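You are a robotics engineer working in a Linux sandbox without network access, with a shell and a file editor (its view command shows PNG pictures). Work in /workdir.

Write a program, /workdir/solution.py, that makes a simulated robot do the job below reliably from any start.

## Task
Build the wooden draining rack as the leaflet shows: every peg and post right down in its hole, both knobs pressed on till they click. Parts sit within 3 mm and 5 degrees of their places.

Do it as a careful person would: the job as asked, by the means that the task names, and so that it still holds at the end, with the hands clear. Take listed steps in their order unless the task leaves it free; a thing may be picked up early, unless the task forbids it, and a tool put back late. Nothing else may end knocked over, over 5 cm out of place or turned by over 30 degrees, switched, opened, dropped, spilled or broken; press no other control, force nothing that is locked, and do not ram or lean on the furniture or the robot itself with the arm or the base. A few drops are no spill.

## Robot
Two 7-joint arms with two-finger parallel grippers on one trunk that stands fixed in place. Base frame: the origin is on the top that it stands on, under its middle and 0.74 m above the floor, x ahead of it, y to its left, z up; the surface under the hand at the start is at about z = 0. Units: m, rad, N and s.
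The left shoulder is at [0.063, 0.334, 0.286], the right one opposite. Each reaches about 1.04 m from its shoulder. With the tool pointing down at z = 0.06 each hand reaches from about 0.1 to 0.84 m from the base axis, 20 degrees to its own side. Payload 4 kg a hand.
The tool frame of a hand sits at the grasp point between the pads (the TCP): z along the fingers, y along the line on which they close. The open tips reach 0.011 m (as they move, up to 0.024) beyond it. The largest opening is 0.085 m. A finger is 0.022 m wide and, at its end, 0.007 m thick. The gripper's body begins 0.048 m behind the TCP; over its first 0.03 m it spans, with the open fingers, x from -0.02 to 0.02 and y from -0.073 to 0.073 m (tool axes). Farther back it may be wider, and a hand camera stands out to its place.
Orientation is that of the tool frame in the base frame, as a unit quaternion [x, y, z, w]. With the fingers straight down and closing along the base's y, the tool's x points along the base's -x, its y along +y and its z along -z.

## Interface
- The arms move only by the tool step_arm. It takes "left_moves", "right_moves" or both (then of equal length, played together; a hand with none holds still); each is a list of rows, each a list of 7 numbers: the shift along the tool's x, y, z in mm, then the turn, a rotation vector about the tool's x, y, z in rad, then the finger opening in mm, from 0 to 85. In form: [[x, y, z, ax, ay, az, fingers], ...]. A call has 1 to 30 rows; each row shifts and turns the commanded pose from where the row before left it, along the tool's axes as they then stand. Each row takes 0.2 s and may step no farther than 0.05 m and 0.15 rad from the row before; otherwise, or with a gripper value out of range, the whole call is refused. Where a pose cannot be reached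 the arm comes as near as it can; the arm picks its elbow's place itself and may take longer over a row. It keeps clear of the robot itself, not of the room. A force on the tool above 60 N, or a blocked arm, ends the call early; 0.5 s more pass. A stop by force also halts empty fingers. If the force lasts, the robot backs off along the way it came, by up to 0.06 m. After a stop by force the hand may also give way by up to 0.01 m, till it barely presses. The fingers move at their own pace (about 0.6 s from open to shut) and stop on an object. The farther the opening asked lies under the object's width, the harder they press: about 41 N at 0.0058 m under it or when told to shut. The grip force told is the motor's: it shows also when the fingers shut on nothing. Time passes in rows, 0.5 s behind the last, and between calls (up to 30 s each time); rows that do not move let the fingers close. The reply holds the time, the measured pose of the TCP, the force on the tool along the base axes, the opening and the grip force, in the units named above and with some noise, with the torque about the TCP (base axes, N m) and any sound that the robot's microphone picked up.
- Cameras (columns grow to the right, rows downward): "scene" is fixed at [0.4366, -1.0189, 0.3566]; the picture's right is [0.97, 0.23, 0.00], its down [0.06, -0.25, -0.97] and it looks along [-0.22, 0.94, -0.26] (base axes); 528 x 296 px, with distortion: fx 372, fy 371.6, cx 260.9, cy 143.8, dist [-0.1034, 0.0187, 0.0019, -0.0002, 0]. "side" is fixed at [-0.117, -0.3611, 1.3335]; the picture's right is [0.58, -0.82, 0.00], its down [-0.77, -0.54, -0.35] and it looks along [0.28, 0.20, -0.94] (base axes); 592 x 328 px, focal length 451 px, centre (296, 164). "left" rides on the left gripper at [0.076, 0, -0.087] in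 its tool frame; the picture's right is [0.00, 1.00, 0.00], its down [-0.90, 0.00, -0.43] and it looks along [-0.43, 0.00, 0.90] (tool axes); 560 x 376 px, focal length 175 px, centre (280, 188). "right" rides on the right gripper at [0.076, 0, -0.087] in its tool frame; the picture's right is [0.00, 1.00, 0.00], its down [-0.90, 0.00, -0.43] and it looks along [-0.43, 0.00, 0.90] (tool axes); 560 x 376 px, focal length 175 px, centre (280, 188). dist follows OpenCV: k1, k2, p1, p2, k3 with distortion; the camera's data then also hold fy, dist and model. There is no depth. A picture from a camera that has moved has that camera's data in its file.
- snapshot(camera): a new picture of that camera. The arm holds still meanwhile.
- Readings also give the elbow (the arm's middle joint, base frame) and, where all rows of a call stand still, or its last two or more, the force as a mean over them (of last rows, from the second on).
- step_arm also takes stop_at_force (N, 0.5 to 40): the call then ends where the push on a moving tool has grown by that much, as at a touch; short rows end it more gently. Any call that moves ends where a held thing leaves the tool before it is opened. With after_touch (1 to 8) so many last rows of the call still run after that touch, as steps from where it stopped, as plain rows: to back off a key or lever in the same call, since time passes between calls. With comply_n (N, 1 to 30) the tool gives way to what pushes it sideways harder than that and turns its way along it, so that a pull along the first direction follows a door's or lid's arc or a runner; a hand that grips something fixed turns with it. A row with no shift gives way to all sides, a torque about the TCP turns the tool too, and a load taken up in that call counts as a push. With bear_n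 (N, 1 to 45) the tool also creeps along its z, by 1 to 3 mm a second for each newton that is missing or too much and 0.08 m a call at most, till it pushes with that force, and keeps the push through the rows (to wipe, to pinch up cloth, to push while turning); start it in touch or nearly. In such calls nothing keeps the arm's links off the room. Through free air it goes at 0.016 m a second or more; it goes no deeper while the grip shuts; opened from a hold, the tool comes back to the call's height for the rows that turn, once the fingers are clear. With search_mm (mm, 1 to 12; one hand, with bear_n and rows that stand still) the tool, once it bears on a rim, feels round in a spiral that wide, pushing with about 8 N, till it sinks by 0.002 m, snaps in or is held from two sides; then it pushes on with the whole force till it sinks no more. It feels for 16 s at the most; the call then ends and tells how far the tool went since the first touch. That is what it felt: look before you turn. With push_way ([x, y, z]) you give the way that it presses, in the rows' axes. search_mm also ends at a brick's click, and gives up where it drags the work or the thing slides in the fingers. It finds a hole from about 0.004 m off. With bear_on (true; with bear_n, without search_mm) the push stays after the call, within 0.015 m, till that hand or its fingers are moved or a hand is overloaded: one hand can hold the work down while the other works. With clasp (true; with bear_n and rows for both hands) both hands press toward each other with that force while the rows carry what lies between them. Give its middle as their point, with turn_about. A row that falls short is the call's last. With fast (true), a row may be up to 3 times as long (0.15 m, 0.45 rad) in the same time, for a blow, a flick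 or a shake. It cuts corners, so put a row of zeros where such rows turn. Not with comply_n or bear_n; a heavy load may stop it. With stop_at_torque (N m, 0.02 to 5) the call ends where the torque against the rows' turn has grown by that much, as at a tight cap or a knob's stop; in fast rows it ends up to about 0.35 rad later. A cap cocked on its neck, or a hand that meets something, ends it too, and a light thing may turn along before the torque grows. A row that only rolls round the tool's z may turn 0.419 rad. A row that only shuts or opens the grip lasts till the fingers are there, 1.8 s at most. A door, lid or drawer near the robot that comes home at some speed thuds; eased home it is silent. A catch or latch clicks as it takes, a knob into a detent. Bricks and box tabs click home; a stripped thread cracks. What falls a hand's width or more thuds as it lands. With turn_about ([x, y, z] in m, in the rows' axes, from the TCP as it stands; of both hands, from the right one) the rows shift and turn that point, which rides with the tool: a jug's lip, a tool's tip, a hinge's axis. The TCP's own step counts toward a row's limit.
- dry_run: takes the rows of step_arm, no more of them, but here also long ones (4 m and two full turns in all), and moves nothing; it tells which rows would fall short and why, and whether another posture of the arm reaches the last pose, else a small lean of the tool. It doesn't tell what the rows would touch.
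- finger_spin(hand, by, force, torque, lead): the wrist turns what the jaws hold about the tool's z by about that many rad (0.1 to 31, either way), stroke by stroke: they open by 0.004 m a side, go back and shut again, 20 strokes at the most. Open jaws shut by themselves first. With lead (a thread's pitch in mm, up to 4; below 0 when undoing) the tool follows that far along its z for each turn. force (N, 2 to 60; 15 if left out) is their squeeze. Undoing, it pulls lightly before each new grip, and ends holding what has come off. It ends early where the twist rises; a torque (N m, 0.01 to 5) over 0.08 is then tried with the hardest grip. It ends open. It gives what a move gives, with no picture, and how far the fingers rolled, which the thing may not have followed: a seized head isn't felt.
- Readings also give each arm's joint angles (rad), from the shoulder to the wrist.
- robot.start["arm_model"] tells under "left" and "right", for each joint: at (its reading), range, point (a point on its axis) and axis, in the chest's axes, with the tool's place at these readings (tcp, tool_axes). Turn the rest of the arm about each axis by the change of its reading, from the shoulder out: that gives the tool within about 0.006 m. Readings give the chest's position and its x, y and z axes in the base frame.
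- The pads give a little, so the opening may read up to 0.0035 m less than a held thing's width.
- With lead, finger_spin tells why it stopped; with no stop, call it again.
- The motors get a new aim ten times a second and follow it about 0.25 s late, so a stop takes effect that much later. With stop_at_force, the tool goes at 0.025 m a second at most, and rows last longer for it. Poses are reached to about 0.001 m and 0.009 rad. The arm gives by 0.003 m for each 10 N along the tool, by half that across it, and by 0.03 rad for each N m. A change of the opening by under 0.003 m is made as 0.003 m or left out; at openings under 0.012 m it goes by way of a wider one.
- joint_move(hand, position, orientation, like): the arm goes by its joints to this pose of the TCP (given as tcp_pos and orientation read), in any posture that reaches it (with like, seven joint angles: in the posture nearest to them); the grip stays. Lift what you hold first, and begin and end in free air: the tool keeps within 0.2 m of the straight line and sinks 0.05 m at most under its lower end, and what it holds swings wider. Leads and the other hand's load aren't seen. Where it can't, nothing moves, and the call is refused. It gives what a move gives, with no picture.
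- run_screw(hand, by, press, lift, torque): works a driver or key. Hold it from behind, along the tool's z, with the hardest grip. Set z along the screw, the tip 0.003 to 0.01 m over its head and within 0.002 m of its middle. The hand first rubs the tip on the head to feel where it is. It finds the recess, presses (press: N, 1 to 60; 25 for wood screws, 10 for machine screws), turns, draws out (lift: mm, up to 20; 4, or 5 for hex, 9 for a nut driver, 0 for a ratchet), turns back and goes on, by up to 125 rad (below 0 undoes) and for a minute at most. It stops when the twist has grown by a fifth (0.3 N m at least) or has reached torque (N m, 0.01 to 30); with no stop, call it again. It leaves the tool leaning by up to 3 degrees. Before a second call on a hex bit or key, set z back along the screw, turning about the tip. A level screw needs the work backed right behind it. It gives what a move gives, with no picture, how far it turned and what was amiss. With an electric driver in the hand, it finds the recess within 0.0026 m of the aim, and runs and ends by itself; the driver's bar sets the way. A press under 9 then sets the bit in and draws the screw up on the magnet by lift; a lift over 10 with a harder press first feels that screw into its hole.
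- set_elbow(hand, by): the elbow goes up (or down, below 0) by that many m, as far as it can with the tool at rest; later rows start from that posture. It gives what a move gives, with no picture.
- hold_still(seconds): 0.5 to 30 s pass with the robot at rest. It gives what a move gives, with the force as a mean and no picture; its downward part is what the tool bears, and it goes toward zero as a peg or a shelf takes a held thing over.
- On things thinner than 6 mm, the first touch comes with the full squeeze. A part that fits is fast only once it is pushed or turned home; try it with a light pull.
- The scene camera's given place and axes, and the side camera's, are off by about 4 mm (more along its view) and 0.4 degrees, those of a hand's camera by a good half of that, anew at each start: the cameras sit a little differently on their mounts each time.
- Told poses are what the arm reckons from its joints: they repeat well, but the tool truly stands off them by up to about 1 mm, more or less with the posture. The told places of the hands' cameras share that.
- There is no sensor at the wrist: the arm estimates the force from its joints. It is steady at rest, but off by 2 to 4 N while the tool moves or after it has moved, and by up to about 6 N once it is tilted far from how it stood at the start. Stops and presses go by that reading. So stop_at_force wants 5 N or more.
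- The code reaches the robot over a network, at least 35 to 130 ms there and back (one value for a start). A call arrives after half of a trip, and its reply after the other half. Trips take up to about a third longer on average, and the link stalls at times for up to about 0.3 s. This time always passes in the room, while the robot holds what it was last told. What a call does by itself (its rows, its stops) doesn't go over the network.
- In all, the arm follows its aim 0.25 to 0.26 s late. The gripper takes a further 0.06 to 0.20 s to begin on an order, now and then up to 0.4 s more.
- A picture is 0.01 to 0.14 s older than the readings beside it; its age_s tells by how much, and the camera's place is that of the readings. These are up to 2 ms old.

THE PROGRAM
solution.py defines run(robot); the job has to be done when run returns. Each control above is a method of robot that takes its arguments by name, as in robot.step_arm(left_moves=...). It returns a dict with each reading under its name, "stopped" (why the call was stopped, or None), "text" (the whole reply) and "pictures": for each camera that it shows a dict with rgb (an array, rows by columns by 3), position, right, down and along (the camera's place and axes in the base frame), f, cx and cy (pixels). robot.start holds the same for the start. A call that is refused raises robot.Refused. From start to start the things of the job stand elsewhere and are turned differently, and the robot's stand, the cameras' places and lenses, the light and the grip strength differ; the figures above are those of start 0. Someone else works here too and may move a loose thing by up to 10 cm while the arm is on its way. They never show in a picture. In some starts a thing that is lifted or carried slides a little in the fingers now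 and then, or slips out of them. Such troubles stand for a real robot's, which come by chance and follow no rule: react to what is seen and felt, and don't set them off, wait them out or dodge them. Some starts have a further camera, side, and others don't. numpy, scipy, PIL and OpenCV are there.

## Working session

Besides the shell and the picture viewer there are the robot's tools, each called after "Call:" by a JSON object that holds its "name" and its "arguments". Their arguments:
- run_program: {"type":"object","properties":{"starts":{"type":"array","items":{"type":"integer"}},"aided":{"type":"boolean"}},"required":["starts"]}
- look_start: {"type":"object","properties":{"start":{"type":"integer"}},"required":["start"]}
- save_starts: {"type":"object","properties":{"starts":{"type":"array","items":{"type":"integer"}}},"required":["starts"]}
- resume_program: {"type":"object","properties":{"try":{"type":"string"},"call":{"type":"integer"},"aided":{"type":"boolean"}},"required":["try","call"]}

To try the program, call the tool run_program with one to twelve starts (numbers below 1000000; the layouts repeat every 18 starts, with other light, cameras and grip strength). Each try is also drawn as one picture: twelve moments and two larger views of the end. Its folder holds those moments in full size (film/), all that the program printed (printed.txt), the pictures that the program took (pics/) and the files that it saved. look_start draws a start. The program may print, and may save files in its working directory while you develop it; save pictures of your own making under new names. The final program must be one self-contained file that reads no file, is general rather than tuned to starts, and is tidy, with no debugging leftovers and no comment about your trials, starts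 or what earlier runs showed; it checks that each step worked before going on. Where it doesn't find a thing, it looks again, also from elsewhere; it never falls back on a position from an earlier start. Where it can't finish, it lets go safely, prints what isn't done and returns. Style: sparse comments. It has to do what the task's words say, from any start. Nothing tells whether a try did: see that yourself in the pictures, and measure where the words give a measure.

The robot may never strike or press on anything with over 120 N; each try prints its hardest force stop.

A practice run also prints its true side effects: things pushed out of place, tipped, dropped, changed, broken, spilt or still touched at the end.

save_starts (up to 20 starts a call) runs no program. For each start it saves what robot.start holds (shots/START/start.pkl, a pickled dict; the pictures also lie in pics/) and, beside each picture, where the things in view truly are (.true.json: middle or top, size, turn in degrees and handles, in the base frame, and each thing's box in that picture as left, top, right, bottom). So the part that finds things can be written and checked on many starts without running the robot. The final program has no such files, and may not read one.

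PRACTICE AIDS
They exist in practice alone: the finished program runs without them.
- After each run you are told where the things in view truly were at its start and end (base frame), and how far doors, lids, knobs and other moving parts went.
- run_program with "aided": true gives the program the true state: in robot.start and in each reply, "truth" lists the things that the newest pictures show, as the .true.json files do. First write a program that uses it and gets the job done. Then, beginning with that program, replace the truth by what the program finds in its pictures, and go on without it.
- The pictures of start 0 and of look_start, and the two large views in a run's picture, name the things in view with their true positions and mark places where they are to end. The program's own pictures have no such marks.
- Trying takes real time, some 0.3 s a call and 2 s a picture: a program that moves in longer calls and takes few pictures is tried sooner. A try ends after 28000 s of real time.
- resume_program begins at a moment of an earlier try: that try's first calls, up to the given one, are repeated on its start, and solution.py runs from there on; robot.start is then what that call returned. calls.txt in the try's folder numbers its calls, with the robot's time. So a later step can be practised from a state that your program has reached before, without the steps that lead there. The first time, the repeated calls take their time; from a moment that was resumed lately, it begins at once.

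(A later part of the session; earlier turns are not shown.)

```bash
cd /workdir && cat src/a_geom.py src/b_vision.py
```

```text
"""Builds the wooden draining rack: posts, rail, knobs, two rows of pegs, pot."""
import copy
import dataclasses
import functools
import itertools

import cv2
import numpy as np
from scipy import ndimage
from scipy.optimize import least_squares
from scipy.spatial import ConvexHull
from scipy.spatial.transform import Rotation

# Parts, in metres. A pose on the table is (x, y, yaw).
BASE = (0.300, 0.144, 0.030)
HOLDER = (0.220, 0.084, 0.024)
RAIL = (0.292, 0.024, 0.014)
POST_HOLES = [(-0.128, 0.052), (0.128, 0.052)]
PEG_HOLES = [(u, v) for v in (0.012, -0.046) for u in (-0.115, -0.075, -0.035, 0.005)]
POT_HOLE = (0.085, -0.020)
BORES = ([(*h, 0.0082) for h in POST_HOLES] + [(*h, 0.0063) for h in PEG_HOLES]
         + [(*POT_HOLE, 0.0284)])
RAIL_BORES = [(-0.128, 0.0, 0.006), (0.128, 0.0, 0.006)]
SOCKETS = [(u, v) for u in (0.09, 0.045, 0.0, -0.045, -0.09) for v in (-0.0225, 0.0225)]
SOCKET_BORES = [(u, v, 0.0087 if u > 0.08 else 0.0067) for u, v in SOCKETS]
SOCKET_FLOOR, HOLE_FLOOR = 0.008, 0.010
SHOULDER = 0.135
RAIL_LEVEL = HOLE_FLOOR + SHOULDER

HOVER, SIGHT, CRUISE = 0.008, 0.045, 0.2
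CAMERA = np.array([0.076, 0.0, -0.087])
UP = np.array([0.0, 0.0, 1.0])


def wrap(a):
    return (a + np.pi) % (2 * np.pi) - np.pi


def heading(a):
    return np.stack([np.cos(a), np.sin(a)], -1)


def turn(v, a):
    v = np.asarray(v, float)
    c, s = np.cos(a), np.sin(a)
    return np.stack([c * v[..., 0] - s * v[..., 1], s * v[..., 0] + c * v[..., 1]], -1)


def place(pose, uv):
    return turn(uv, pose[2]) + np.asarray(pose[:2])


def lift(xy, z):
    xy = np.asarray(xy, float)[..., :2]
    return np.concatenate([xy, np.broadcast_to(z, xy.shape[:-1])[..., None]], -1)


def norm(v):
    return np.linalg.norm(v, axis=-1)


def frame(psi, tilt=0.0):
    """Tool axes: the camera's side faces psi, and the hand leans to that side by tilt."""
    c, s, ct, st = np.cos(psi), np.sin(psi), np.cos(tilt), np.sin(tilt)
    return np.array([[c * ct, s, -c * st], [s * ct, -c, -s * st], [-st, 0.0, -ct]])


def pointing(psi, tilt):
    return -lift(heading(psi) * np.sin(tilt)[..., None], np.cos(tilt))


def spin(yaw):
    return Rotation.from_rotvec(yaw * UP).as_matrix()


def step(x, lo, hi):
    return np.clip((x - lo) / (hi - lo), 0, 1)


def box(x, y, z):
    return np.array(list(itertools.product(x, y, z)), float)


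def slab(size):
    return box((-size[0] / 2, size[0] / 2), (-size[1] / 2, size[1] / 2), (0, size[2]))


def lathe(*profile, at=(0, 0)):
    """The corners of a round solid, from (radius, height) pairs."""
    ring = heading(np.arange(24) * np.pi / 12)
    return np.vstack([lift(at + radius * ring, z) for radius, z in profile])


def finger_reach(gap):
    return 0.024 - 0.057 * (1 - np.sqrt(1 - ((gap / 2 - 0.0057) / 0.057) ** 2))


def gripper_solids(gap):
    """Convex pieces of the hand in the tool frame: pads, links, palm, then the rest."""
    h, tip = gap / 2, finger_reach(gap)
    knuckle = -0.070 - 0.26 * gap
    pads, links = [], []
    for s in (-1, 1):
        pads.append(box((-0.011, 0.011), (s * h, s * (h + 0.008)), (tip - 0.042, tip)))
        joint = box((-0.02, 0.02), (s * h, s * (h + 0.016)), (tip - 0.055, tip - 0.042))
        links.append(np.vstack([joint, box((-0.02, 0.02), (s * 0.006, s * 0.02), (-0.08,))]))
        joint = box((-0.015, 0.015), (s * h, s * (h + 0.029)), (tip - 0.055, tip - 0.042))
        links.append(np.vstack([joint, box((-0.015, 0.015), (s * 0.045, s * 0.067), (knuckle,))]))
    palm = np.vstack([box((-0.02, 0.02), (-0.022, 0.022), (-0.048,)),
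                      box((-0.02, 0.02), (-0.043, 0.043), (-0.08, -0.1))])
    rest = [lathe((0.039, -0.095), (0.039, -0.16)), lathe((0.046, -0.16), (0.046, -0.34)),
            box((-0.057, -0.02), (-0.018, 0.018), (-0.08, -0.125)),
            box((0.062, 0.099), (-0.014, 0.014), (-0.083, -0.118)),
            box((0.03, 0.083), (-0.047, 0.047), (-0.135, -0.18))]
    return pads + links + [palm] + rest


def skin(solids, spacing=0.004):
    """Points all over the faces of convex solids."""
    points = []
    for solid in solids:
        for corners in solid[ConvexHull(solid).simplices]:
            n = int(norm(corners - np.roll(corners, 1, 0)).max() / spacing) + 1
            i, j = np.triu_indices(n + 1)
            points.append(np.stack([i, j - i, n - j], 1) / n @ corners)
    return np.vstack(points)


def thinned(points, cell):
    return points[np.unique(np.floor(points / cell) @ (1, 1024, 1024 ** 2), return_index=True)[1]]


def underside(points, cell=0.005):
    """The lowest of the points over each small patch of ground."""
    points = points[np.argsort(points[:, 2])]
    return points[np.unique(np.floor(points[:, :2] / cell) @ (1, 4096), return_index=True)[1]]


@functools.lru_cache(None)
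def gripper_skin(gap):
    return skin(gripper_solids(gap))


@functools.lru_cache(None)
def gripper_underside(gap, tilt):
    return underside(gripper_skin(gap) @ frame(0.0, tilt).T)


class Kind:
    """A sort of part: its convex pieces, and the height at which it meets the pads."""

    def __init__(self, name, solids, grip=0.0, pinch=0.0):
        self.name, self.solids, self.grip, self.pinch = name, solids, grip, pinch
        self.width = 2 * max(s[:, 1].max() for s in solids)
        self.height = max(s[:, 2].max() for s in solids)
        self.opening, self.loose = self.width + 0.018, self.width + 0.014
        self.cloud = thinned(skin(solids, 0.006), 0.008)


BOARD = Kind('base', [slab(BASE)])
BLOCK = Kind('holder', [slab(HOLDER)])
BAR = Kind('rail', [slab(RAIL)], 0.007, 0.0195)
PEG = Kind('peg', [lathe((0.005, 0), (0.006, 0.001), (0.006, 0.094), (0.005, 0.095))], 0.084, 0.006)
POST = Kind('post', [lathe((0.007, 0), (0.008, 0.001), (0.008, SHOULDER)),
                     lathe((0.005, SHOULDER), (0.005, 0.160), (0.004, 0.161))], 0.118, 0.004)
KNOB = Kind('knob', [lathe((0.0095, 0), (0.0113, 0.003), (0.012, 0.012), (0.011, 0.017), (0.009, 0.021),
                           (0.006, 0.0238), (0.002, 0.025))], 0.013, 0.0175)
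POT = Kind('pot', [lathe((0.0275, 0), (0.0275, 0.095))], 0.075, 0.004)


class Part:
    """A thing's pose: the middle of its foot and its axes. Riders go where it goes; range is how far off it may be."""

    def __init__(self, kind, origin=(0, 0, 0), yaw=0.0):
        self.kind, self.origin, self.axes = kind, np.array(origin, float), spin(yaw)
        self.riders, self.range = [], np.inf

    def at(self, points):
        return np.asarray(points) @ self.axes.T + self.origin

    def solids(self):
        return [self.at(s) for s in self.kind.solids]

    @property
    def lean(self):
        return np.arccos(np.clip(self.axes[2, 2], -1, 1))

    @property
    def top(self):
        return max(s[:, 2].max() for s in self.solids())

    @property
    def pose(self):
        return np.r_[self.origin[:2], np.arctan2(self.axes[1, 0], self.axes[0, 0])]

    def put(self, pose):
        """Moves it level to the pose, and tells how far its corners went."""
        before, origin, swing = self.solids()[0], self.origin, spin(pose[2] - self.pose[2])
        for p in self.riders + [self]:
            p.origin, p.axes = swing @ (p.origin - origin) + lift(pose, origin[2]), swing @ p.axes
        return norm(self.solids()[0] - before).max()


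# ---------------------------------------------------------------- seeing

class View:
    """A hand camera's picture, its colours taken relative to the table's."""

    def __init__(self, picture, gap, mount):
        self.f = picture['f']
        self.centre = np.array([picture['cx'], picture['cy']], float)
        self.told = np.asarray(picture['position'], float)
        u, _, vt = np.linalg.svd(np.stack([picture[k] for k in ('right', 'down', 'along')], 1))
        self.told_axes = u @ vt
        self.remount(mount)
        c, s = np.cos(0.446), np.sin(0.446)
        self.tool_axes = self.told_axes @ np.array([[0, 1, 0], [-c, 0, -s], [-s, 0, c]])
        self.tool = self.told - self.tool_axes @ CAMERA
        rgb = np.asarray(picture['rgb'], np.float32)[..., :3]
        self.free = np.ones(rgb.shape[:2], np.float32)
        self.free[int(self.centre[1] + 0.72 * self.f):] = 0
        fingers = [s @ self.tool_axes.T + self.tool for s in gripper_solids(gap)[:8]]
        self.between = self.free * ~self.silhouette(fingers, 1)
        self.free[self.silhouette(fingers, 7)] = 0
        log = np.log(cv2.GaussianBlur(rgb, (0, 0), 0.8) + 6)
        lab = np.stack([log.mean(2), log[..., 0] - log[..., 1], log[..., 1] - log[..., 2]], -1)
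        pixels = lab[self.free > 0][::7]
        pixels = pixels[(pixels[:, 1] > 0.05) & (pixels[:, 1] < 0.45)]
        table = np.array([4.9, 0.23, 0.38])
        if len(pixels) > 100:
            pixels = pixels[pixels[:, 2] > np.percentile(pixels[:, 2], 90) - 0.08]
            table = np.median(pixels[pixels[:, 0] >= np.percentile(pixels[:, 0], 30)], 0)
        light, red, yellow = np.moveaxis((lab - table).astype(np.float32), -1, 0)
        self.light, self.red, self.yellow = light, red, yellow
        self.grey = cv2.GaussianBlur(rgb @ np.float32([0.45, 0.55, 0]), (0, 0), 0.6)
        paint = np.exp(table[0] + np.array([[2, 1], [-1, 1], [-1, -2]]) @ table[1:] / 3)
        tones = cv2.GaussianBlur(rgb, (0, 0), 0.6) / np.float32(paint)
        self.gold, self.jade = tones @ np.float32([-0.3, 1, -0.35]), tones @ np.float32([-0.75, 1, 0])
        self.teal = step(-red, 0.33, 0.55)
        self.wood = step(red - yellow - 0.1 * light, 0.1, 0.2) * step(red, -0.17, -0.1) * step(-light, 0, 0.15)
        self.slate = (step(-red, 0.1, 0.17) * step(-yellow, 0.2, 0.28) * step(-light, 0.1, 0.3)
                      * step(light, -1.3, -1.05) * (1 - self.teal))
        self.table = (step(yellow - 0.12 * np.minimum(light, 0), -0.16, -0.1) * step(red, -0.16, -0.11)
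                      * step(yellow - red, -0.14, -0.1) * step(-yellow, -0.28, -0.2) * step(light, -1.0, -0.8))

    def remount(self, mount):
        self.pos = self.told + self.told_axes @ mount[:3]
        self.axes = self.told_axes @ Rotation.from_rotvec(mount[3:]).as_matrix()

    def project(self, points):
        d = (np.asarray(points) - self.pos) @ self.axes
        return np.clip(self.centre - 0.5 + self.f * d[..., :2] / np.maximum(d[..., 2:], 0.004), -9e3, 9e3)

    def ray(self, uv):
        return lift((np.asarray(uv) + 0.5 - self.centre) / self.f, 1.0) @ self.axes.T

    def back(self, uv, z):
        d = self.ray(uv)
        return self.pos + d * ((z - self.pos[2]) / d[..., 2])[..., None]

    def silhouette(self, solids, grow=0):
        mask = np.zeros(self.free.shape, np.uint8)
        for s in solids:
            hull = cv2.convexHull(np.round(self.project(s) * 8).astype(np.int32))
            cv2.fillConvexPoly(mask, hull, 1, shift=3)
        return cv2.dilate(mask, np.ones((2 * grow + 1,) * 2, np.uint8)) > 0

    def without(self, parts, grow=2):
        """The same view with these parts left out."""
        view = copy.copy(self)
        solids = [s for p in parts for s in p.solids() if ((s - self.pos) @ self.axes[:, 2]).min() > 0.005]
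        view.free = self.free * ~self.silhouette(solids, grow)
        return view

    def close_up(self):
        """The same view, right up to the fingers."""
        view = copy.copy(self)
        view.free = self.between
        return view

    def pick(self, image, uv, order=1):
        values = ndimage.map_coordinates(image, uv.reshape(-1, 2).T[::-1], order=order, mode='nearest')
        return values.reshape(uv.shape[:-1])

    def sample(self, image, points):
        return self.pick(image, self.project(points))

    def sees(self, points):
        uv = self.project(points)
        inside = np.all((uv > 1) & (uv < np.array(self.free.shape[::-1]) - 2), -1)
        return inside & (self.pick(self.free, uv, 0) > 0.5)

    def edges(self, image, points, normals, reach):
        uv = self.project(points)
        along = self.project(points + 0.001 * normals) - uv
        found, rise = self.rises(image, uv, along / np.maximum(norm(along), 1e-9)[:, None], reach)
        return found, rise * self.sees(points)

    def rises(self, image, uv, along, reach):
        """Pixels near these where the image rises most in the given ways, and by how much."""
        t = np.arange(-reach - 0.5, reach + 0.6, 0.25)
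        line = self.pick(image, uv[:, None] + t[:, None] * along[:, None])
        rise = ndimage.gaussian_filter1d(line, 2.0, axis=1, order=1, mode='nearest') * 4
        k = np.clip(rise.argmax(1), 1, len(t) - 2)
        a, b, c = (rise[np.arange(len(k)), k + i] for i in (-1, 0, 1))
        shift = t[k] + 0.125 * (a - c) / np.minimum(a - 2 * b + c, -1e-9)
        good = (abs(shift) < reach) & (b >= a) & (b >= c)
        return uv + np.where(good, shift, 0)[:, None] * along, np.where(good, np.maximum(b, 0), 0)


class Shape:
    """Edge points of a flat part in its own frame; normals point from dark to light.

    With by_hue its outline must show in colour too, which a shadow's edge does not.
    Bores that may be filled don't count in a search.
    """

    def __init__(self, size, bores=(), outline=1.0, level=0.0, by_hue=False, filled=False):
        self.level, self.top = level, level + size[2]
        uv, normal, group = [], [], []
        for axis, s in itertools.product((0, 1), (-1, 1)):
            n = np.eye(2)[axis] * s
            run = np.linspace(-1, 1, int(size[1 - axis] / 0.008) + 4) * (size[1 - axis] / 2 - 0.004)
            uv.append(n * size[axis] / 2 + run[:, None] * np.eye(2)[1 - axis])
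            normal.append(np.tile(n, (len(run), 1)))
            group += [-1] * len(run)
        for i, (u, v, r) in enumerate(bores):
            n = heading(np.linspace(0, 2 * np.pi, 20 if r < 0.02 else 40, endpoint=False))
            uv.append((u, v) + r * n)
            normal.append(n)
            group += [i] * len(n)
        self.uv, self.normal, self.group = np.vstack(uv), np.vstack(normal), np.array(group)
        self.weight = np.where(self.group < 0, outline, 1.0)
        self.hued, self.sought = (self.group < 0) * int(by_hue), (self.group < 0) | (not filled)

    def points(self, view, pose):
        xy, n = place(pose, self.uv), turn(self.normal, pose[2])
        side_seen = (self.group < 0) & (((view.pos[:2] - xy) * n).sum(1) > 0)
        return lift(xy, np.where(side_seen, self.level, self.top)), lift(n, 0.0)

    def search(self, views, pose, reach, swing):
        """The pose within reach and swing at which the edges show best."""
        line = np.linspace(-reach, reach, 2 * min(int(reach / 0.0015), 7) + 1)
        shifts = lift(np.stack(np.meshgrid(line, line), -1).reshape(-1, 1, 2), 0.0)
        turns = np.linspace(-swing, swing, 2 * min(int(swing / 0.012), 5) + 1)
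        score = np.zeros((len(turns), len(shifts)))
        for view in views:
            p, n = self.points(view, pose)
            images = [view.light + 1.5 * view.yellow, 0.3 * view.light + 2.2 * view.yellow]
            gy, gx = np.stack([np.gradient(cv2.GaussianBlur(i, (0, 0), 0.9)) * view.free for i in images], -1)
            d = view.project(p + 0.001 * n) - view.project(p)
            d /= norm(d)[:, None]
            for i, a in enumerate(turns):
                uv = np.round(view.project(lift(turn(p[:, :2] - pose[:2], a) + pose[:2], p[:, 2]) + shifts)).astype(int)
                u, v = np.clip(uv[..., 0], 0, gx.shape[1] - 1), np.clip(uv[..., 1], 0, gx.shape[0] - 1)
                rise = gx[v, u, self.hued] * d[:, 0] + gy[v, u, self.hued] * d[:, 1]
                score[i] += np.tanh(rise * (u == uv[..., 0]) * (v == uv[..., 1]) / 0.1) @ self.sought
        i, k = np.unravel_index(score.argmax(), score.shape)
        return pose + [*shifts[k, 0, :2], turns[i]]

    def measure(self, view, pose, reach=2.0):
        p, n = self.points(view, pose)
        uv, rise = view.edges(view.grey, p, n, reach)
        contrast = rise / (view.pick(view.grey, uv) + 10)
        pixel = norm(p - view.pos) / view.f
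        out, inner = (view.sample(view.yellow, p + s * pixel[:, None] * n) for s in (2, -2))
        no_shadow = np.maximum(step(out - inner, 0.02, 0.1), 1 - self.hued)
        return uv, p[:, 2], step(contrast, 0.025, 0.12) * self.weight * no_shadow, pixel

    def misfit(self, view, pose, seen):
        uv, z, _, pixel = seen
        off = view.back(uv, z)[:, :2] - place(pose, self.uv)
        return (off * turn(self.normal, pose[2])).sum(1) / pixel

    def fit(self, view, pose, reach, swing):
        """Refined pose, and the share of the edges in view that agree with it."""
        if reach:
            pose = self.search([view], pose, reach, swing)
        x, kind = np.r_[pose, 0, 0], (self.group >= 0).astype(int)
        for width in (2.5, 1.5):
            seen = self.measure(view, x[:3], width)

            def cost(y):
                off = self.misfit(view, y[:3], seen) - y[3:][kind]
                return np.r_[off * seen[2], (y[:3] - pose) * (30, 30, 4), y[3:] * 2]
            x = least_squares(cost, x, loss='cauchy', f_scale=0.3, x_scale=[1e-3, 1e-3, 1e-2, 1, 1]).x
        shown = view.sees(self.points(view, x[:3])[0])
        agree = (abs(self.misfit(view, x[:3], seen) - x[3:][kind]) < 0.8) & (seen[2] > 0.1 * self.weight)
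        return x[:3], (agree & shown).sum() / max(shown.sum(), 0.15 * len(self.uv))


BASE_SHAPE = Shape(BASE, BORES, 0.35)
SHAPES = {BOARD: BASE_SHAPE, BLOCK: Shape(HOLDER, SOCKET_BORES, 0.7, by_hue=True, filled=True),
          BAR: Shape(RAIL, RAIL_BORES, 0.6, by_hue=True)}


def calibrate(views, pose, mount):
    """The camera's error on its mount, from views of the base at several turns of the hand."""
    seen = []
    for v in views:
        own, _ = BASE_SHAPE.fit(v, pose, 0.012, 0.036)
        x = np.r_[mount, own]
        for width in (4.0, 2.5, 1.5):
            s = BASE_SHAPE.measure(v, x[6:], width)

            def single(y):
                v.remount(y[:6])
                return np.r_[BASE_SHAPE.misfit(v, y[6:], s) * s[2], (y[:6] - mount) * 60]
            x = least_squares(single, x, loss='cauchy', f_scale=0.3 * width, x_scale=1e-3).x
            v.remount(x[:6])
        seen.append(BASE_SHAPE.measure(v, x[6:], 1.5))
    kind = (BASE_SHAPE.group >= 0).astype(int)

    def cost(y):
        parts = [y[:3] * 100, y[3:6] * 80]
        for v, s in zip(views, seen):
            v.remount(y[:6])
            parts.append((BASE_SHAPE.misfit(v, y[6:9], s) - y[9:][kind]) * s[2])
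        return np.concatenate(parts)
    y = np.r_[mount, pose, 0, 0]
    for loss, scale in (('soft_l1', 1.0), ('cauchy', 0.35)):
        y = least_squares(cost, y, loss=loss, f_scale=scale, x_scale=[1e-3] * 9 + [1, 1]).x
    left = cost(y)[6:]
    return y[:6], y[6:9], np.sqrt(np.mean(np.minimum(left[left != 0] ** 2, 1)))


def outline(view, solid):
    """Pixels along a convex solid's outline, their outward normals and the points there."""
    uv = view.project(solid)
    order = cv2.convexHull(uv.astype(np.float32), returnPoints=False)[:, 0]
    order = np.r_[order, order[0]]
    length = np.r_[0, np.cumsum(norm(np.diff(uv[order], axis=0)))]
    s = np.linspace(0, length[-1], int(min(length[-1], 400)), endpoint=False)
    i = np.searchsorted(length, s, 'right') - 1
    t = ((s - length[i]) / (length[i + 1] - length[i]))[:, None]
    a, b = order[i], order[i + 1]
    d = uv[b] - uv[a]
    normal = np.stack([d[:, 1], -d[:, 0]], 1) / norm(d)[:, None]
    normal *= np.sign(((uv[a] - uv.mean(0)) * normal).sum(1))[:, None]
    depth = (solid - view.pos) @ view.axes[:, 2]
    w = t * depth[a, None] / (t * depth[a, None] + (1 - t) * depth[b, None])
    return uv[a] + t * d, normal, solid[a] + w * (solid[b] - solid[a])


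def match(view, image, uv, normal, reach, contrast):
    """The shift in pixels that lays an outline on the edge of a bright thing, and the share that agrees."""
    gy, gx = np.gradient(cv2.GaussianBlur(image, (0, 0), 0.8))
    line = np.arange(-reach, reach + 0.1, 0.5 if reach < 12 else 1.0)
    shifts = np.stack(np.meshgrid(line, line), -1).reshape(-1, 2)
    q = uv + shifts[:, None]
    fall = -(view.pick(gx, q) * normal[:, 0] + view.pick(gy, q) * normal[:, 1]) * view.pick(view.free, q, 0)
    share = 1 / (abs(normal) @ abs(normal).sum(0))
    score = np.tanh(fall / contrast) @ share / share.sum() - 0.1 * (norm(shifts) / reach) ** 2
    x = np.r_[shifts[score.argmax()], 0.0]
    rows = np.c_[normal, np.ones(len(uv))]
    for width in (2.0, 1.5):
        found, rise = view.rises(-image, uv + x[:2], normal, width)
        weight = step(rise, 0.3 * contrast, contrast) * view.pick(view.free, found, 0)
        off = ((found - uv) * normal).sum(1)
        for _ in range(5):
            w = weight / (1 + ((off - rows @ x) / 0.4) ** 2)
            x += np.linalg.solve(rows.T @ (rows * w[:, None]) + np.diag([0.2, 0.2, 3.0]),
                                 rows.T @ (w * (off - rows @ x)) - [0, 0, 3.0 * x[2]])
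    agree = (abs(off - rows @ x) < 0.8) & (weight > 0.2)
    shown = view.pick(view.free, uv + x[:2], 0) > 0
    return x[:2], (agree @ share) / max(shown @ share, 0.5 * share.sum())


class Sheet:
    """A grid over the table."""

    def __init__(self, cell, x=(-0.15, 0.72), y=(-0.8, 0.75)):
        self.cell, self.origin = cell, np.array([x[0], y[0]])
        self.xy = np.stack(np.meshgrid(np.arange(*x, cell), np.arange(*y, cell), indexing='ij'), -1)
        self.shape = self.xy.shape[:2]

    def index(self, xy):
        ij = np.round((np.asarray(xy)[..., :2] - self.origin) / self.cell).astype(int)
        return np.clip(ij[..., 0], 0, self.shape[0] - 1), np.clip(ij[..., 1], 0, self.shape[1] - 1)

    def mosaic(self, views, layer, z):
        points = lift(self.xy, z)
        total, weight = np.zeros(self.shape), np.full(self.shape, 1e-3)
        for v in views:
            w = v.sees(points) * ((v.pos[2] - z) / norm(points - v.pos)) ** 4
            total += w * v.sample(getattr(v, layer), points)
            weight += w
        return (total / weight).astype(np.float32)

    def offsets(self, reach):
        n = int(reach / self.cell) + 1
        return np.stack(np.mgrid[-n:n + 1, -n:n + 1], -1) * self.cell

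    def disc(self, radius):
        return (norm(self.offsets(radius)) <= radius + 1e-6).astype(np.uint8)

    def spots(self, image, size, count, area):
        """Likely poses in the area of a rectangle, or with one size a disc, that stands out."""
        offsets = self.offsets(norm(size[:2]) / 2 + 0.02)
        best, angle = np.full(self.shape, -9.0), np.zeros(self.shape)
        for a in np.arange(0, np.pi, 0.035) if len(size) > 1 else [0]:
            if len(size) > 1:
                out = (abs(turn(offsets, -a)) - np.array(size[:2]) / 2).max(-1)
            else:
                out = norm(offsets) - size[0] / 2
            inner, ring = out < 0, (out > 0.003) & (out < 0.018)
            score = cv2.filter2D(image, -1, np.float32(inner / inner.sum() - ring / ring.sum()),
                                 borderType=cv2.BORDER_CONSTANT)
            angle[score > best] = a
            best = np.maximum(best, score)
        found, best[~area] = [], -9
        for _ in range(count):
            ij = np.unravel_index(best.argmax(), best.shape)
            found.append((best[ij], np.r_[self.xy[ij], angle[ij]]))
            best[norm(self.xy - self.xy[ij]) < min(size[0], 0.05)] = -9
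        return found

    def paint(self, solids):
        """The heights of these solids."""
        heights = np.zeros(self.shape, np.float32)
        for s in sorted(solids, key=lambda s: s[:, 2].max()):
            corners = np.round((s[:, :2] - self.origin)[:, ::-1] / self.cell * 8).astype(np.int32)
            cv2.fillConvexPoly(heights, cv2.convexHull(corners), float(s[:, 2].max()), shift=3)
        return heights


COARSE, FINE = Sheet(0.004), Sheet(0.002)
```

```bash
cd /workdir && cat src/c_arm.py
```

```text
# ---------------------------------------------------------------- moving

class Trouble(Exception):
    """A step went wrong in a way that calls for a fresh look."""


class Arm:
    """One arm. A pose is (x, y, z, psi, tilt); psi is not wrapped, so it tells how the wrist is wound."""

    UPPER, FORE, HAND = 0.4208, 0.3143, 0.3095

    def __init__(self, robot, name):
        self.robot, self.name = robot, name
        self.side = 1 if name == 'left' else -1
        self.shoulder = lift(robot.start['arm_model'][name]['point'][0], 0.0) + robot.start['chest position']
        self.mount = np.zeros(6)
        self.load = self.hold = None
        self.opening = 0.085
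        self.heard = ''
        self.unwind(robot.start)

    def unwind(self, reply):
        self.read(reply)
        near = self.bearing(self.pose) - self.side * reply[self.name + '_joint angles'][6]
        self.pose[3] = near + wrap(self.pose[3] - near)

    def read(self, reply, psi=0.0):
        self.tcp = np.array(reply[self.name + '_tcp_pos'], float)
        self.axes = Rotation.from_quat(reply[self.name + '_orientation']).as_matrix()
        self.gap = reply[self.name + '_finger_gap']
        self.force = np.array(reply[self.name + '_wrist_force'], float)
        self.stopped = reply.get('stopped')
        self.heard += reply['text']
        a = self.axes
        self.pose = np.r_[self.tcp, psi + wrap(np.arctan2(a[0, 1], -a[1, 1]) - psi), np.arctan2(-a[2, 0], -a[2, 2])]
        if self.load:
            self.load.origin, self.load.axes = self.tcp + a @ self.hold[0], a @ self.hold[1]

    def carry(self, part):
        self.load = part
        if part:
            self.hold = self.axes.T @ (part.origin - self.tcp), self.axes.T @ part.axes

    def cargo(self):
        """Points of the held part in the tool frame."""
        return self.load.kind.cloud @ self.hold[1].T + self.hold[0] if self.load else np.zeros((0, 3))

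    def look(self):
        picture = self.robot.snapshot(camera=self.name)['pictures'][self.name]
        return View(picture, self.gap, self.mount)

    def wrist(self, pose):
        return pose[..., :3] - self.HAND * pointing(pose[..., 3], pose[..., 4]) - self.shoulder

    def bearing(self, pose):
        w = self.wrist(pose)
        return np.arctan2(w[..., 1], w[..., 0])

    def posture(self, pose):
        """With the elbow up: the span from shoulder to wrist, and the wrist's bend, skew and roll."""
        w, tool = self.wrist(pose), pointing(pose[..., 3], pose[..., 4])
        span = norm(w)[..., None]
        line = w / span
        across = UP - line * line[..., 2:]
        along = (self.UPPER ** 2 - self.FORE ** 2 + span ** 2) / (2 * span)
        elbow = along * line + np.sqrt(np.maximum(self.UPPER ** 2 - along ** 2, 0)) * across / norm(across)[..., None]
        fore = (w - elbow) / self.FORE
        cosine = (fore * tool).sum(-1)
        out = fore - tool * cosine[..., None]
        skew = wrap(np.arctan2(out[..., 1], out[..., 0]) - self.bearing(pose))
        return span[..., 0], np.arccos(np.clip(cosine, -1, 1)), abs(skew), abs(pose[..., 3] - self.bearing(pose) - skew)

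    def strain(self, pose):
        """How near a pose is to the arm's limits: 0 is easy, 100 out of reach."""
        span, bend, skew, roll = self.posture(pose)
        other = norm((self.wrist(pose) + self.shoulder * (0, 2, 0))[..., :2])
        soft = (3 * step(-span, -0.29, -0.25) + 3 * step(span, 0.64, 0.72) + 3 * step(roll, 2.3, 2.9)
                + 2 * step(skew, 0.5, 1.5) + 2 * step(-bend, -0.4, -0.1) + 3 * step(bend, 1.6, 2.0)
                + 8 * step(-other, -0.22, -0.1))
        return soft + 100 * ((span < 0.25) | (span > 0.722) | (roll > 2.9) | (bend > 2.0))

    def rows(self, path, opening):
        rows, p, axes = [], self.tcp, self.axes
        for pose in path:
            new = frame(*pose[3:])
            rows.append(np.r_[axes.T @ (pose[:3] - p) * 1000, Rotation.from_matrix(axes.T @ new).as_rotvec(),
                              opening * 1000].tolist())
            p, axes = pose[:3], new
        return rows

    def can(self, path):
        """Asks the robot whether it can follow the path."""
        path = np.array([self.pose, *path])
        index, keep = np.arange(len(path)), [0, len(path) - 1]
        while len(keep) < 31:
            line = np.stack([np.interp(index, keep, c) for c in path[keep].T], 1)
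            nearest = abs(path[:, None, 3] - path[keep, 3]) + 9 * (abs(index[:, None] - keep) > 12)
            off = norm((path - line) * (1, 1, 1, 0.1, 0.2)) + 0.02 * (nearest.min(1) > 0.5)
            if off.max() < 0.003:
                break
            keep = sorted(keep + [off.argmax()])
        try:
            reply = self.robot.dry_run(**{self.name + '_moves': self.rows(path[keep[1:]], self.opening)})
        except self.robot.Refused as e:
            note('refused', e)
            return False
        note('   dry', self.name, len(keep), reply['text'][:250])
        return 'fall short' not in reply['text']

    def send(self, rows, psi, **how):
        reply = self.robot.step_arm(**{self.name + '_moves': rows}, **how)
        self.read(reply, psi)
        note_move(self, reply, rows, how)
        if self.load and self.gap < self.load.kind.width - 0.006:
            part, self.load = self.load, None
            self.unwind(reply)
            raise Trouble('the %s slipped out of the fingers' % part.kind.name)
        return reply

    def follow(self, path, opening=None, **how):
        """Goes through the poses, and tells whether it arrived."""
        self.opening = self.opening if opening is None else opening
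        path = dense([self.pose, *path])
        for leg in np.array_split(path, -(-len(path) // 30)):
            reply = self.send(self.rows(leg, self.opening), leg[-1, 3], **how)
            if reply['stopped'] or norm(self.tcp - leg[-1, :3]) > 0.008 or abs(self.pose - leg[-1]).max() > 0.04:
                self.unwind(reply)
                return False
        return True

    def swing(self, pose):
        """Goes to a pose high above the table by the joints, into the posture with the elbow up."""
        bearing = self.bearing(pose)
        like = [-bearing, 0.0, 0.0, 1.55, 0.0, 1.6, self.side * (bearing - pose[3])]
        try:
            self.unwind(self.robot.joint_move(hand=self.name, position=pose[:3].tolist(), like=like,
                                              orientation=Rotation.from_matrix(frame(*pose[3:])).as_quat().tolist()))
        except self.robot.Refused as e:
            note('refused', e)
        note('swing', self.name, self.pose)
        return norm(self.tcp - pose[:3]) < 0.02

    def shift(self, by, pace=0.04, **how):
        """Moves straight without turning, and tells whether something stopped it."""
        n = int(norm(by) / pace) + 1
        row = [*(self.axes.T @ by * 1000 / n), 0.0, 0.0, 0.0, self.opening * 1000]
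        return bool(self.send([row] * n, self.pose[3], **how)['stopped'])

    def grip(self, opening):
        self.opening = opening
        self.send([[0.0] * 6 + [opening * 1000]] * 2, self.pose[3])

    def press(self, force, rows=3, **how):
        """Bears straight down."""
        return self.send([[0.0] * 6 + [self.opening * 1000]] * rows, self.pose[3], bear_n=force,
                         push_way=(-self.axes[2]).tolist(), **how)


def dense(path):
    """The poses of a path, after its first, in steps that a row can take."""
    poses = []
    for a, b in zip(path, path[1:]):
        n = max(norm(b[:3] - a[:3]) / 0.04, norm(b[3:] - a[3:]) / 0.135)
        if n > 1e-4 or not poses:
            poses += list(np.linspace(a, b, int(n) + 2)[1:])
    return np.array(poses)


def raised(pose, by):
    return pose + [0, 0, by, 0, 0]


def spread(points, poses):
    """Points given about the TCP at psi = 0, set at each of the poses."""
    xy = turn(points[:, :2], poses[:, 3:4]) + poses[:, None, :2]
    return np.concatenate([xy, points[:, 2:] + poses[:, None, 2:3]], -1)


class Relief:
    """The heights of all that stands in the way, widened by several margins; the widest assumes the worst."""

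    MARGINS = {0.002: 30.0, 0.004: 4.0, 0.008: 1.5, 0.014: 0.7, 0.022: 0.3}

    def __init__(self, likely, worst):
        self.maps = {}
        for margin in self.MARGINS:
            wide = cv2.dilate(likely if margin < 0.02 else worst, FINE.disc(margin))
            self.maps[margin] = np.where(wide > 0, wide + margin, -1.0)

    def overlap(self, points, margin):
        return (self.maps[margin][FINE.index(points)] - points[..., 2]).max(-1)

    def crowding(self, points):
        cost = sum(weight * (self.overlap(points, margin) > 0) for margin, weight in self.MARGINS.items())
        inside = [(self.maps[margin][FINE.index(points)] > points[..., 2]).sum(-1) for margin in (0.002, 0.022)]
        return cost + inside[0] + 0.01 * inside[1]

    def route(self, arm, start, goal, opening, load, via):
        """Up, round the shoulder over everything, and down. The load's points are in the tool frame."""
        ends = np.array([start, goal])
        knots = np.c_[norm(arm.wrist(ends)[:, :2]), arm.bearing(ends), ends[:, 3:]]
        if via:
            middle = knots[0] + np.array([[0.15], [0.85]]) * (knots[1] - knots[0])
            middle[:, 0], middle[:, 3] = via, 0
            knots = np.insert(knots, 1, middle, 0)
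        counts = norm(np.diff(knots, axis=0) * (33, 33 * knots[:, 0].max(), 7.5, 7.5)).astype(int) + 2
        line = np.vstack([knots[:1]] + [np.linspace(a, b, n)[1:] for a, b, n in zip(knots, knots[1:], counts)])
        back = arm.shoulder + arm.HAND * pointing(line[:, 2], line[:, 3])
        poses = np.c_[back[:, :2] + line[:, :1] * heading(line[:, 1]), np.zeros(len(line)), line[:, 2:]]
        needed, lowest = [], []
        for pose in poses:
            points = np.vstack([gripper_underside(round(opening, 2), round(pose[4], 1)),
                                load @ frame(0.0, pose[4]).T])
            needed.append(self.overlap(spread(points, pose[None]), 0.022)[0])
            lowest.append(points[:, 2].min())
        levels = np.arange(0, 0.5, 0.01)
        span, bend, _, _ = arm.posture(poses[:, None] + levels[:, None] * np.eye(5)[2])
        ceiling = (levels * ((span < 0.7) & (bend < 1.85))).max(1)
        floor = ((levels + 0.01) * (span < 0.255)).max(1)
        cruise = np.maximum(CRUISE - np.array(lowest), ends[:, 2].max())
        z = np.max([ndimage.maximum_filter1d(needed, 3), np.minimum(cruise, ceiling), floor], 0)
        z[[0, -1]] = np.maximum(z[[0, -1]], ends[:, 2])
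        poses[:, 2] = np.minimum(np.maximum.accumulate(z), np.maximum.accumulate(z[::-1])[::-1])
        return dense([start, *poses, goal])

    def routes(self, arm, start, goal, opening, load):
        """Several ways there, the easiest first."""
        paths = [self.route(arm, start, goal, opening, load, via) for via in (None, 0.42, 0.54, 0.32)]
        return sorted(paths, key=lambda p: arm.strain(p).max() + 0.05 * arm.strain(p).sum() + 0.1 * len(p) + 100 * (p[:, 2].max() > 0.47))
```

```bash
cd /workdir && cat src/d_bench.py
```

```text
# ---------------------------------------------------------------- knowing where things are

LOOKS = {BOARD: ('wood', [0.028]), BAR: ('wood', [0.012]), BLOCK: ('slate', [0.02]),
         KNOB: ('teal', [0.013]), POT: ('teal', [0.015, 0.08])}


def pixel_move(view, point, shift):
    """The level move of a point that shifts it so in the picture."""
    return view.back(view.project(point) + shift, point[2]) - point


def trace(view, part, reach, low=-1.0, high=1.0):
    """How far a round part's outline between two of its heights lies from where it is thought to be."""
    uv, normal, points = (np.vstack(x) for x in zip(*[outline(view, s) for s in part.solids()]))
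    height = (points - part.origin) @ part.axes[:, 2]
    keep = (height >= low) & (height <= high)
    if keep.sum() < 6:
        return np.zeros(3), 0.0
    if part.kind is KNOB or (part.kind is POT and high > 0.05):
        image, contrast = -view.red, 0.1
    else:
        image = view.jade if part.kind is POT else view.gold
        inside = np.percentile(view.pick(image, uv[keep] - 3 * normal[keep]), 70)
        contrast = 0.15 * max(inside, 0.1)
    middle = points[keep].mean(0)
    pixels = max(reach * view.f / norm(middle - view.pos), 2.0)
    shift, agree = match(view, image, uv[keep], normal[keep], pixels, contrast)
    return pixel_move(view, middle, shift), agree


class Bench:
    """The parts, and the heights of whatever else stands on the table."""

    def __init__(self, arms):
        self.base, self.holder, self.rail, self.pot = Part(BOARD), Part(BLOCK), Part(BAR), Part(POT)
        self.knobs = [Part(KNOB), Part(KNOB)]
        self.rods = [Part(POST, (*uv, SOCKET_FLOOR)) for uv in SOCKETS[:2]]
        self.rods += [Part(PEG, (*uv, SOCKET_FLOOR)) for uv in SOCKETS[2:]]
        self.holder.riders = list(self.rods)
        self.parts = [self.base, self.holder, self.rail, self.pot, *self.knobs, *self.rods]
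        for part in (self.holder, self.pot):
            part.put((-1.0, 0.0, 0.0))
        self.columns = [lathe((0.05, 0), (0.05, 0.36), at=arm.shoulder[:2]) for arm in arms]
        self.columns += [lathe((0.042, 0), (0.042, 0.12)), box((-0.15, 0.02), (-0.02, 0.02), (0, 0.5))]
        self.clutter = np.full(FINE.shape, 0.28, np.float32)
        self.table = np.zeros(COARSE.shape, bool)
        self.confirmed = []

    def others(self, *skip):
        return [p for p in self.parts if p not in skip]

    def relief(self, *skip):
        known = FINE.paint(self.columns + [s for p in self.others(*skip) for s in p.solids()])
        inward = cv2.distanceTransform(np.uint8(self.clutter > 0), cv2.DIST_L2, 5) * FINE.cell
        return Relief(np.maximum(known, np.minimum(self.clutter, 0.02 + 1.7 * inward)), np.maximum(known, self.clutter))

    def clear_view(self, view, part):
        """The view without the things that may hide the part."""
        return view.without([p for p in self.others(part) if p.top > min(part.top, 0.04) + 1e-6])

    def refit(self, view, part, reach):
        """A standing part's pose as the view shows it, and the share of its edges that agree."""
        view = self.clear_view(view, part)
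        if part.kind not in SHAPES:
            move, agree = trace(view, part, 1.5 * reach)
            return part.pose + move, agree
        pose, agree = SHAPES[part.kind].fit(view, part.pose, 0, 0)
        if agree < 0.85:
            wider = SHAPES[part.kind].fit(view, part.pose, reach, 6 * reach)
            pose, agree = wider if wider[1] > agree + 0.1 else (pose, agree)
        return pose, agree

    def locate(self, views, part, reach):
        """The same, from the two best of the nearest views."""
        fits = [self.refit(v, part, reach) for v in self.nearest(views, lift(part.origin, part.top))[:4]]
        poses, agree = zip(*sorted(fits, key=lambda fit: -fit[1])[:2])
        return np.average(poses, 0, np.array(agree) ** 4 + 1e-9), np.mean(agree)

    def sight(self, view, part):
        """Corrects a standing part's place from one view, and tells whether it is there."""
        pose, agree = self.refit(view, part, 0.006)
        note('   sight', part.kind.name, (pose - part.pose) * 1000, agree)
        enough = 0.6 if part.kind in SHAPES else 0.45
        if agree > enough:
            part.put(pose)
        return agree > enough - 0.3 * (part in self.confirmed)

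    def nearest(self, views, point):
        return sorted(views, key=lambda v: norm(v.pos - point) - v.sees(point))

    def area(self, part):
        return self.table & (norm(COARSE.xy - part.origin[:2]) < part.range)

    def stayed(self, views, part):
        """Tells whether the part is still where it was, and if so corrects its place."""
        if part.range > 0.2:
            return False
        pose, agree = self.locate(views, part, 0.005)
        note('   stayed', part.kind.name, (pose - part.pose) * 1000, agree)
        if agree > 0.65:
            part.put(pose)
        return agree > 0.65

    def find(self, views, part, known):
        """Searches for a standing part by its colour and edges, and tells whether it found it."""
        kind, views = part.kind, [v.without(known, 3) for v in views]
        layer, heights = LOOKS[kind]
        image = np.min([COARSE.mosaic(views, layer, z) for z in heights], 0) * self.table
        size = np.ptp(kind.solids[0], axis=0) if kind in SHAPES else (kind.width,)
        former, best = part.pose, (0.0, part.pose)
        for score, pose in COARSE.spots(image, size, 3, self.area(part)):
            pose[2] = former[2] + wrap(2 * (pose[2] - former[2])) / 2
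            for flip in [0, np.pi][:(score > 0.15) * (1 + (kind is BOARD))]:
                part.put(pose + [0, 0, flip])
                if kind in SHAPES:
                    part.put(SHAPES[kind].search(self.nearest(views, part.origin)[:3], part.pose, 0.018, 0.07))
                else:
                    part.put(self.locate(views, part, 0.27 * kind.width)[0])
                if kind is BLOCK:
                    self.face_holder(views)
                fitted, agree = self.locate(views, part, 0.005)
                note('   find', kind.name, score, fitted, agree)
                if agree + score > best[0] and agree > 0.45:
                    best = (agree + score, fitted)
        part.put(best[1])
        return best[0] > 0.8

    def face_holder(self, views):
        """Turns the holder so that the posts are at the end where tall edges show."""
        scores, posts = [], [p for p in self.holder.riders if p.kind is POST]
        for _ in range(2):
            self.holder.put(self.holder.pose + [0, 0, np.pi])
            total = 0.0
            for view, post in itertools.product(views, posts):
                uv, normal, points = outline(view, post.solids()[0])
                keep = (points[:, 2] > 0.11) & view.sees(points)
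                image = np.log(view.grey + 10)
                rises = [view.rises(s * image, uv[keep], normal[keep], 2.0)[1] for s in (-1, 1)]
                total += step(np.maximum(*rises), 0.02, 0.08).sum() - 0.4 * keep.sum()
            scores.append(total)
        note('   face', scores)
        if scores[0] > scores[1]:
            self.holder.put(self.holder.pose + [0, 0, np.pi])

    def find_table(self, views):
        bare = cv2.morphologyEx(np.uint8(COARSE.mosaic(views, 'table', 0.0) > 0.5), cv2.MORPH_OPEN, COARSE.disc(0.008))
        labels, _ = ndimage.label(bare)
        sizes = np.bincount(labels.flat) * (np.arange(labels.max() + 1) > 0)
        cells = np.argwhere(sizes[labels] > 0.2 * sizes.max())[:, ::-1].astype(np.int32)
        self.table = cv2.fillConvexPoly(np.zeros_like(bare), cv2.convexHull(cells), 1) > 0

    def find_all(self, views, held):
        """Finds the parts that stand on the table, and returns those that it misses."""
        if not self.table.any():
            self.find_table(views)
        loose = [p for p in (self.base, self.holder, self.rail, self.pot, *self.knobs)
                 if p not in self.base.riders + held]
        self.confirmed = [p for p in loose if self.stayed(views, p)]
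        known, missed = self.confirmed + self.base.riders * (self.base in self.confirmed), []
        for part in loose:
            if part in known:
                continue
            if self.find(views, part, known):
                known += [part, *part.riders]
                part.range = 0.16
            else:
                missed.append(part)
        return missed

    def map_clutter(self, views):
        """Whatever hides the table and is no part counts as high as no view sees the table through it."""
        def bare(xy, z):
            points = lift(xy, z)
            seen = np.array([v.sees(points) for v in views])
            return (seen & np.array([v.sample(v.table, points) > 0.6 for v in views])).sum(0), seen.sum(0)
        parts = cv2.dilate(COARSE.paint([s for p in self.parts for s in p.solids()]), COARSE.disc(0.012)) > 0
        free, seen = bare(COARSE.xy, 0.0)
        covered = (free <= 0.25 * seen) & ~parts & (COARSE.xy[..., 0] > 0.12)
        covered = cv2.morphologyEx(np.uint8(covered), cv2.MORPH_OPEN, COARSE.disc(0.012)) > 0
        heights = np.zeros(COARSE.shape, np.float32)
        for z in np.arange(0.04, 0.29, 0.02):
            heights[covered] = z
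            free, seen = bare(COARSE.xy[covered], z)
            covered[covered] = free <= (seen > 3)
        heights = np.where(heights > 0, cv2.morphologyEx(heights, cv2.MORPH_CLOSE, COARSE.disc(0.024)), 0)
        self.clutter = heights[COARSE.index(FINE.xy)]
```

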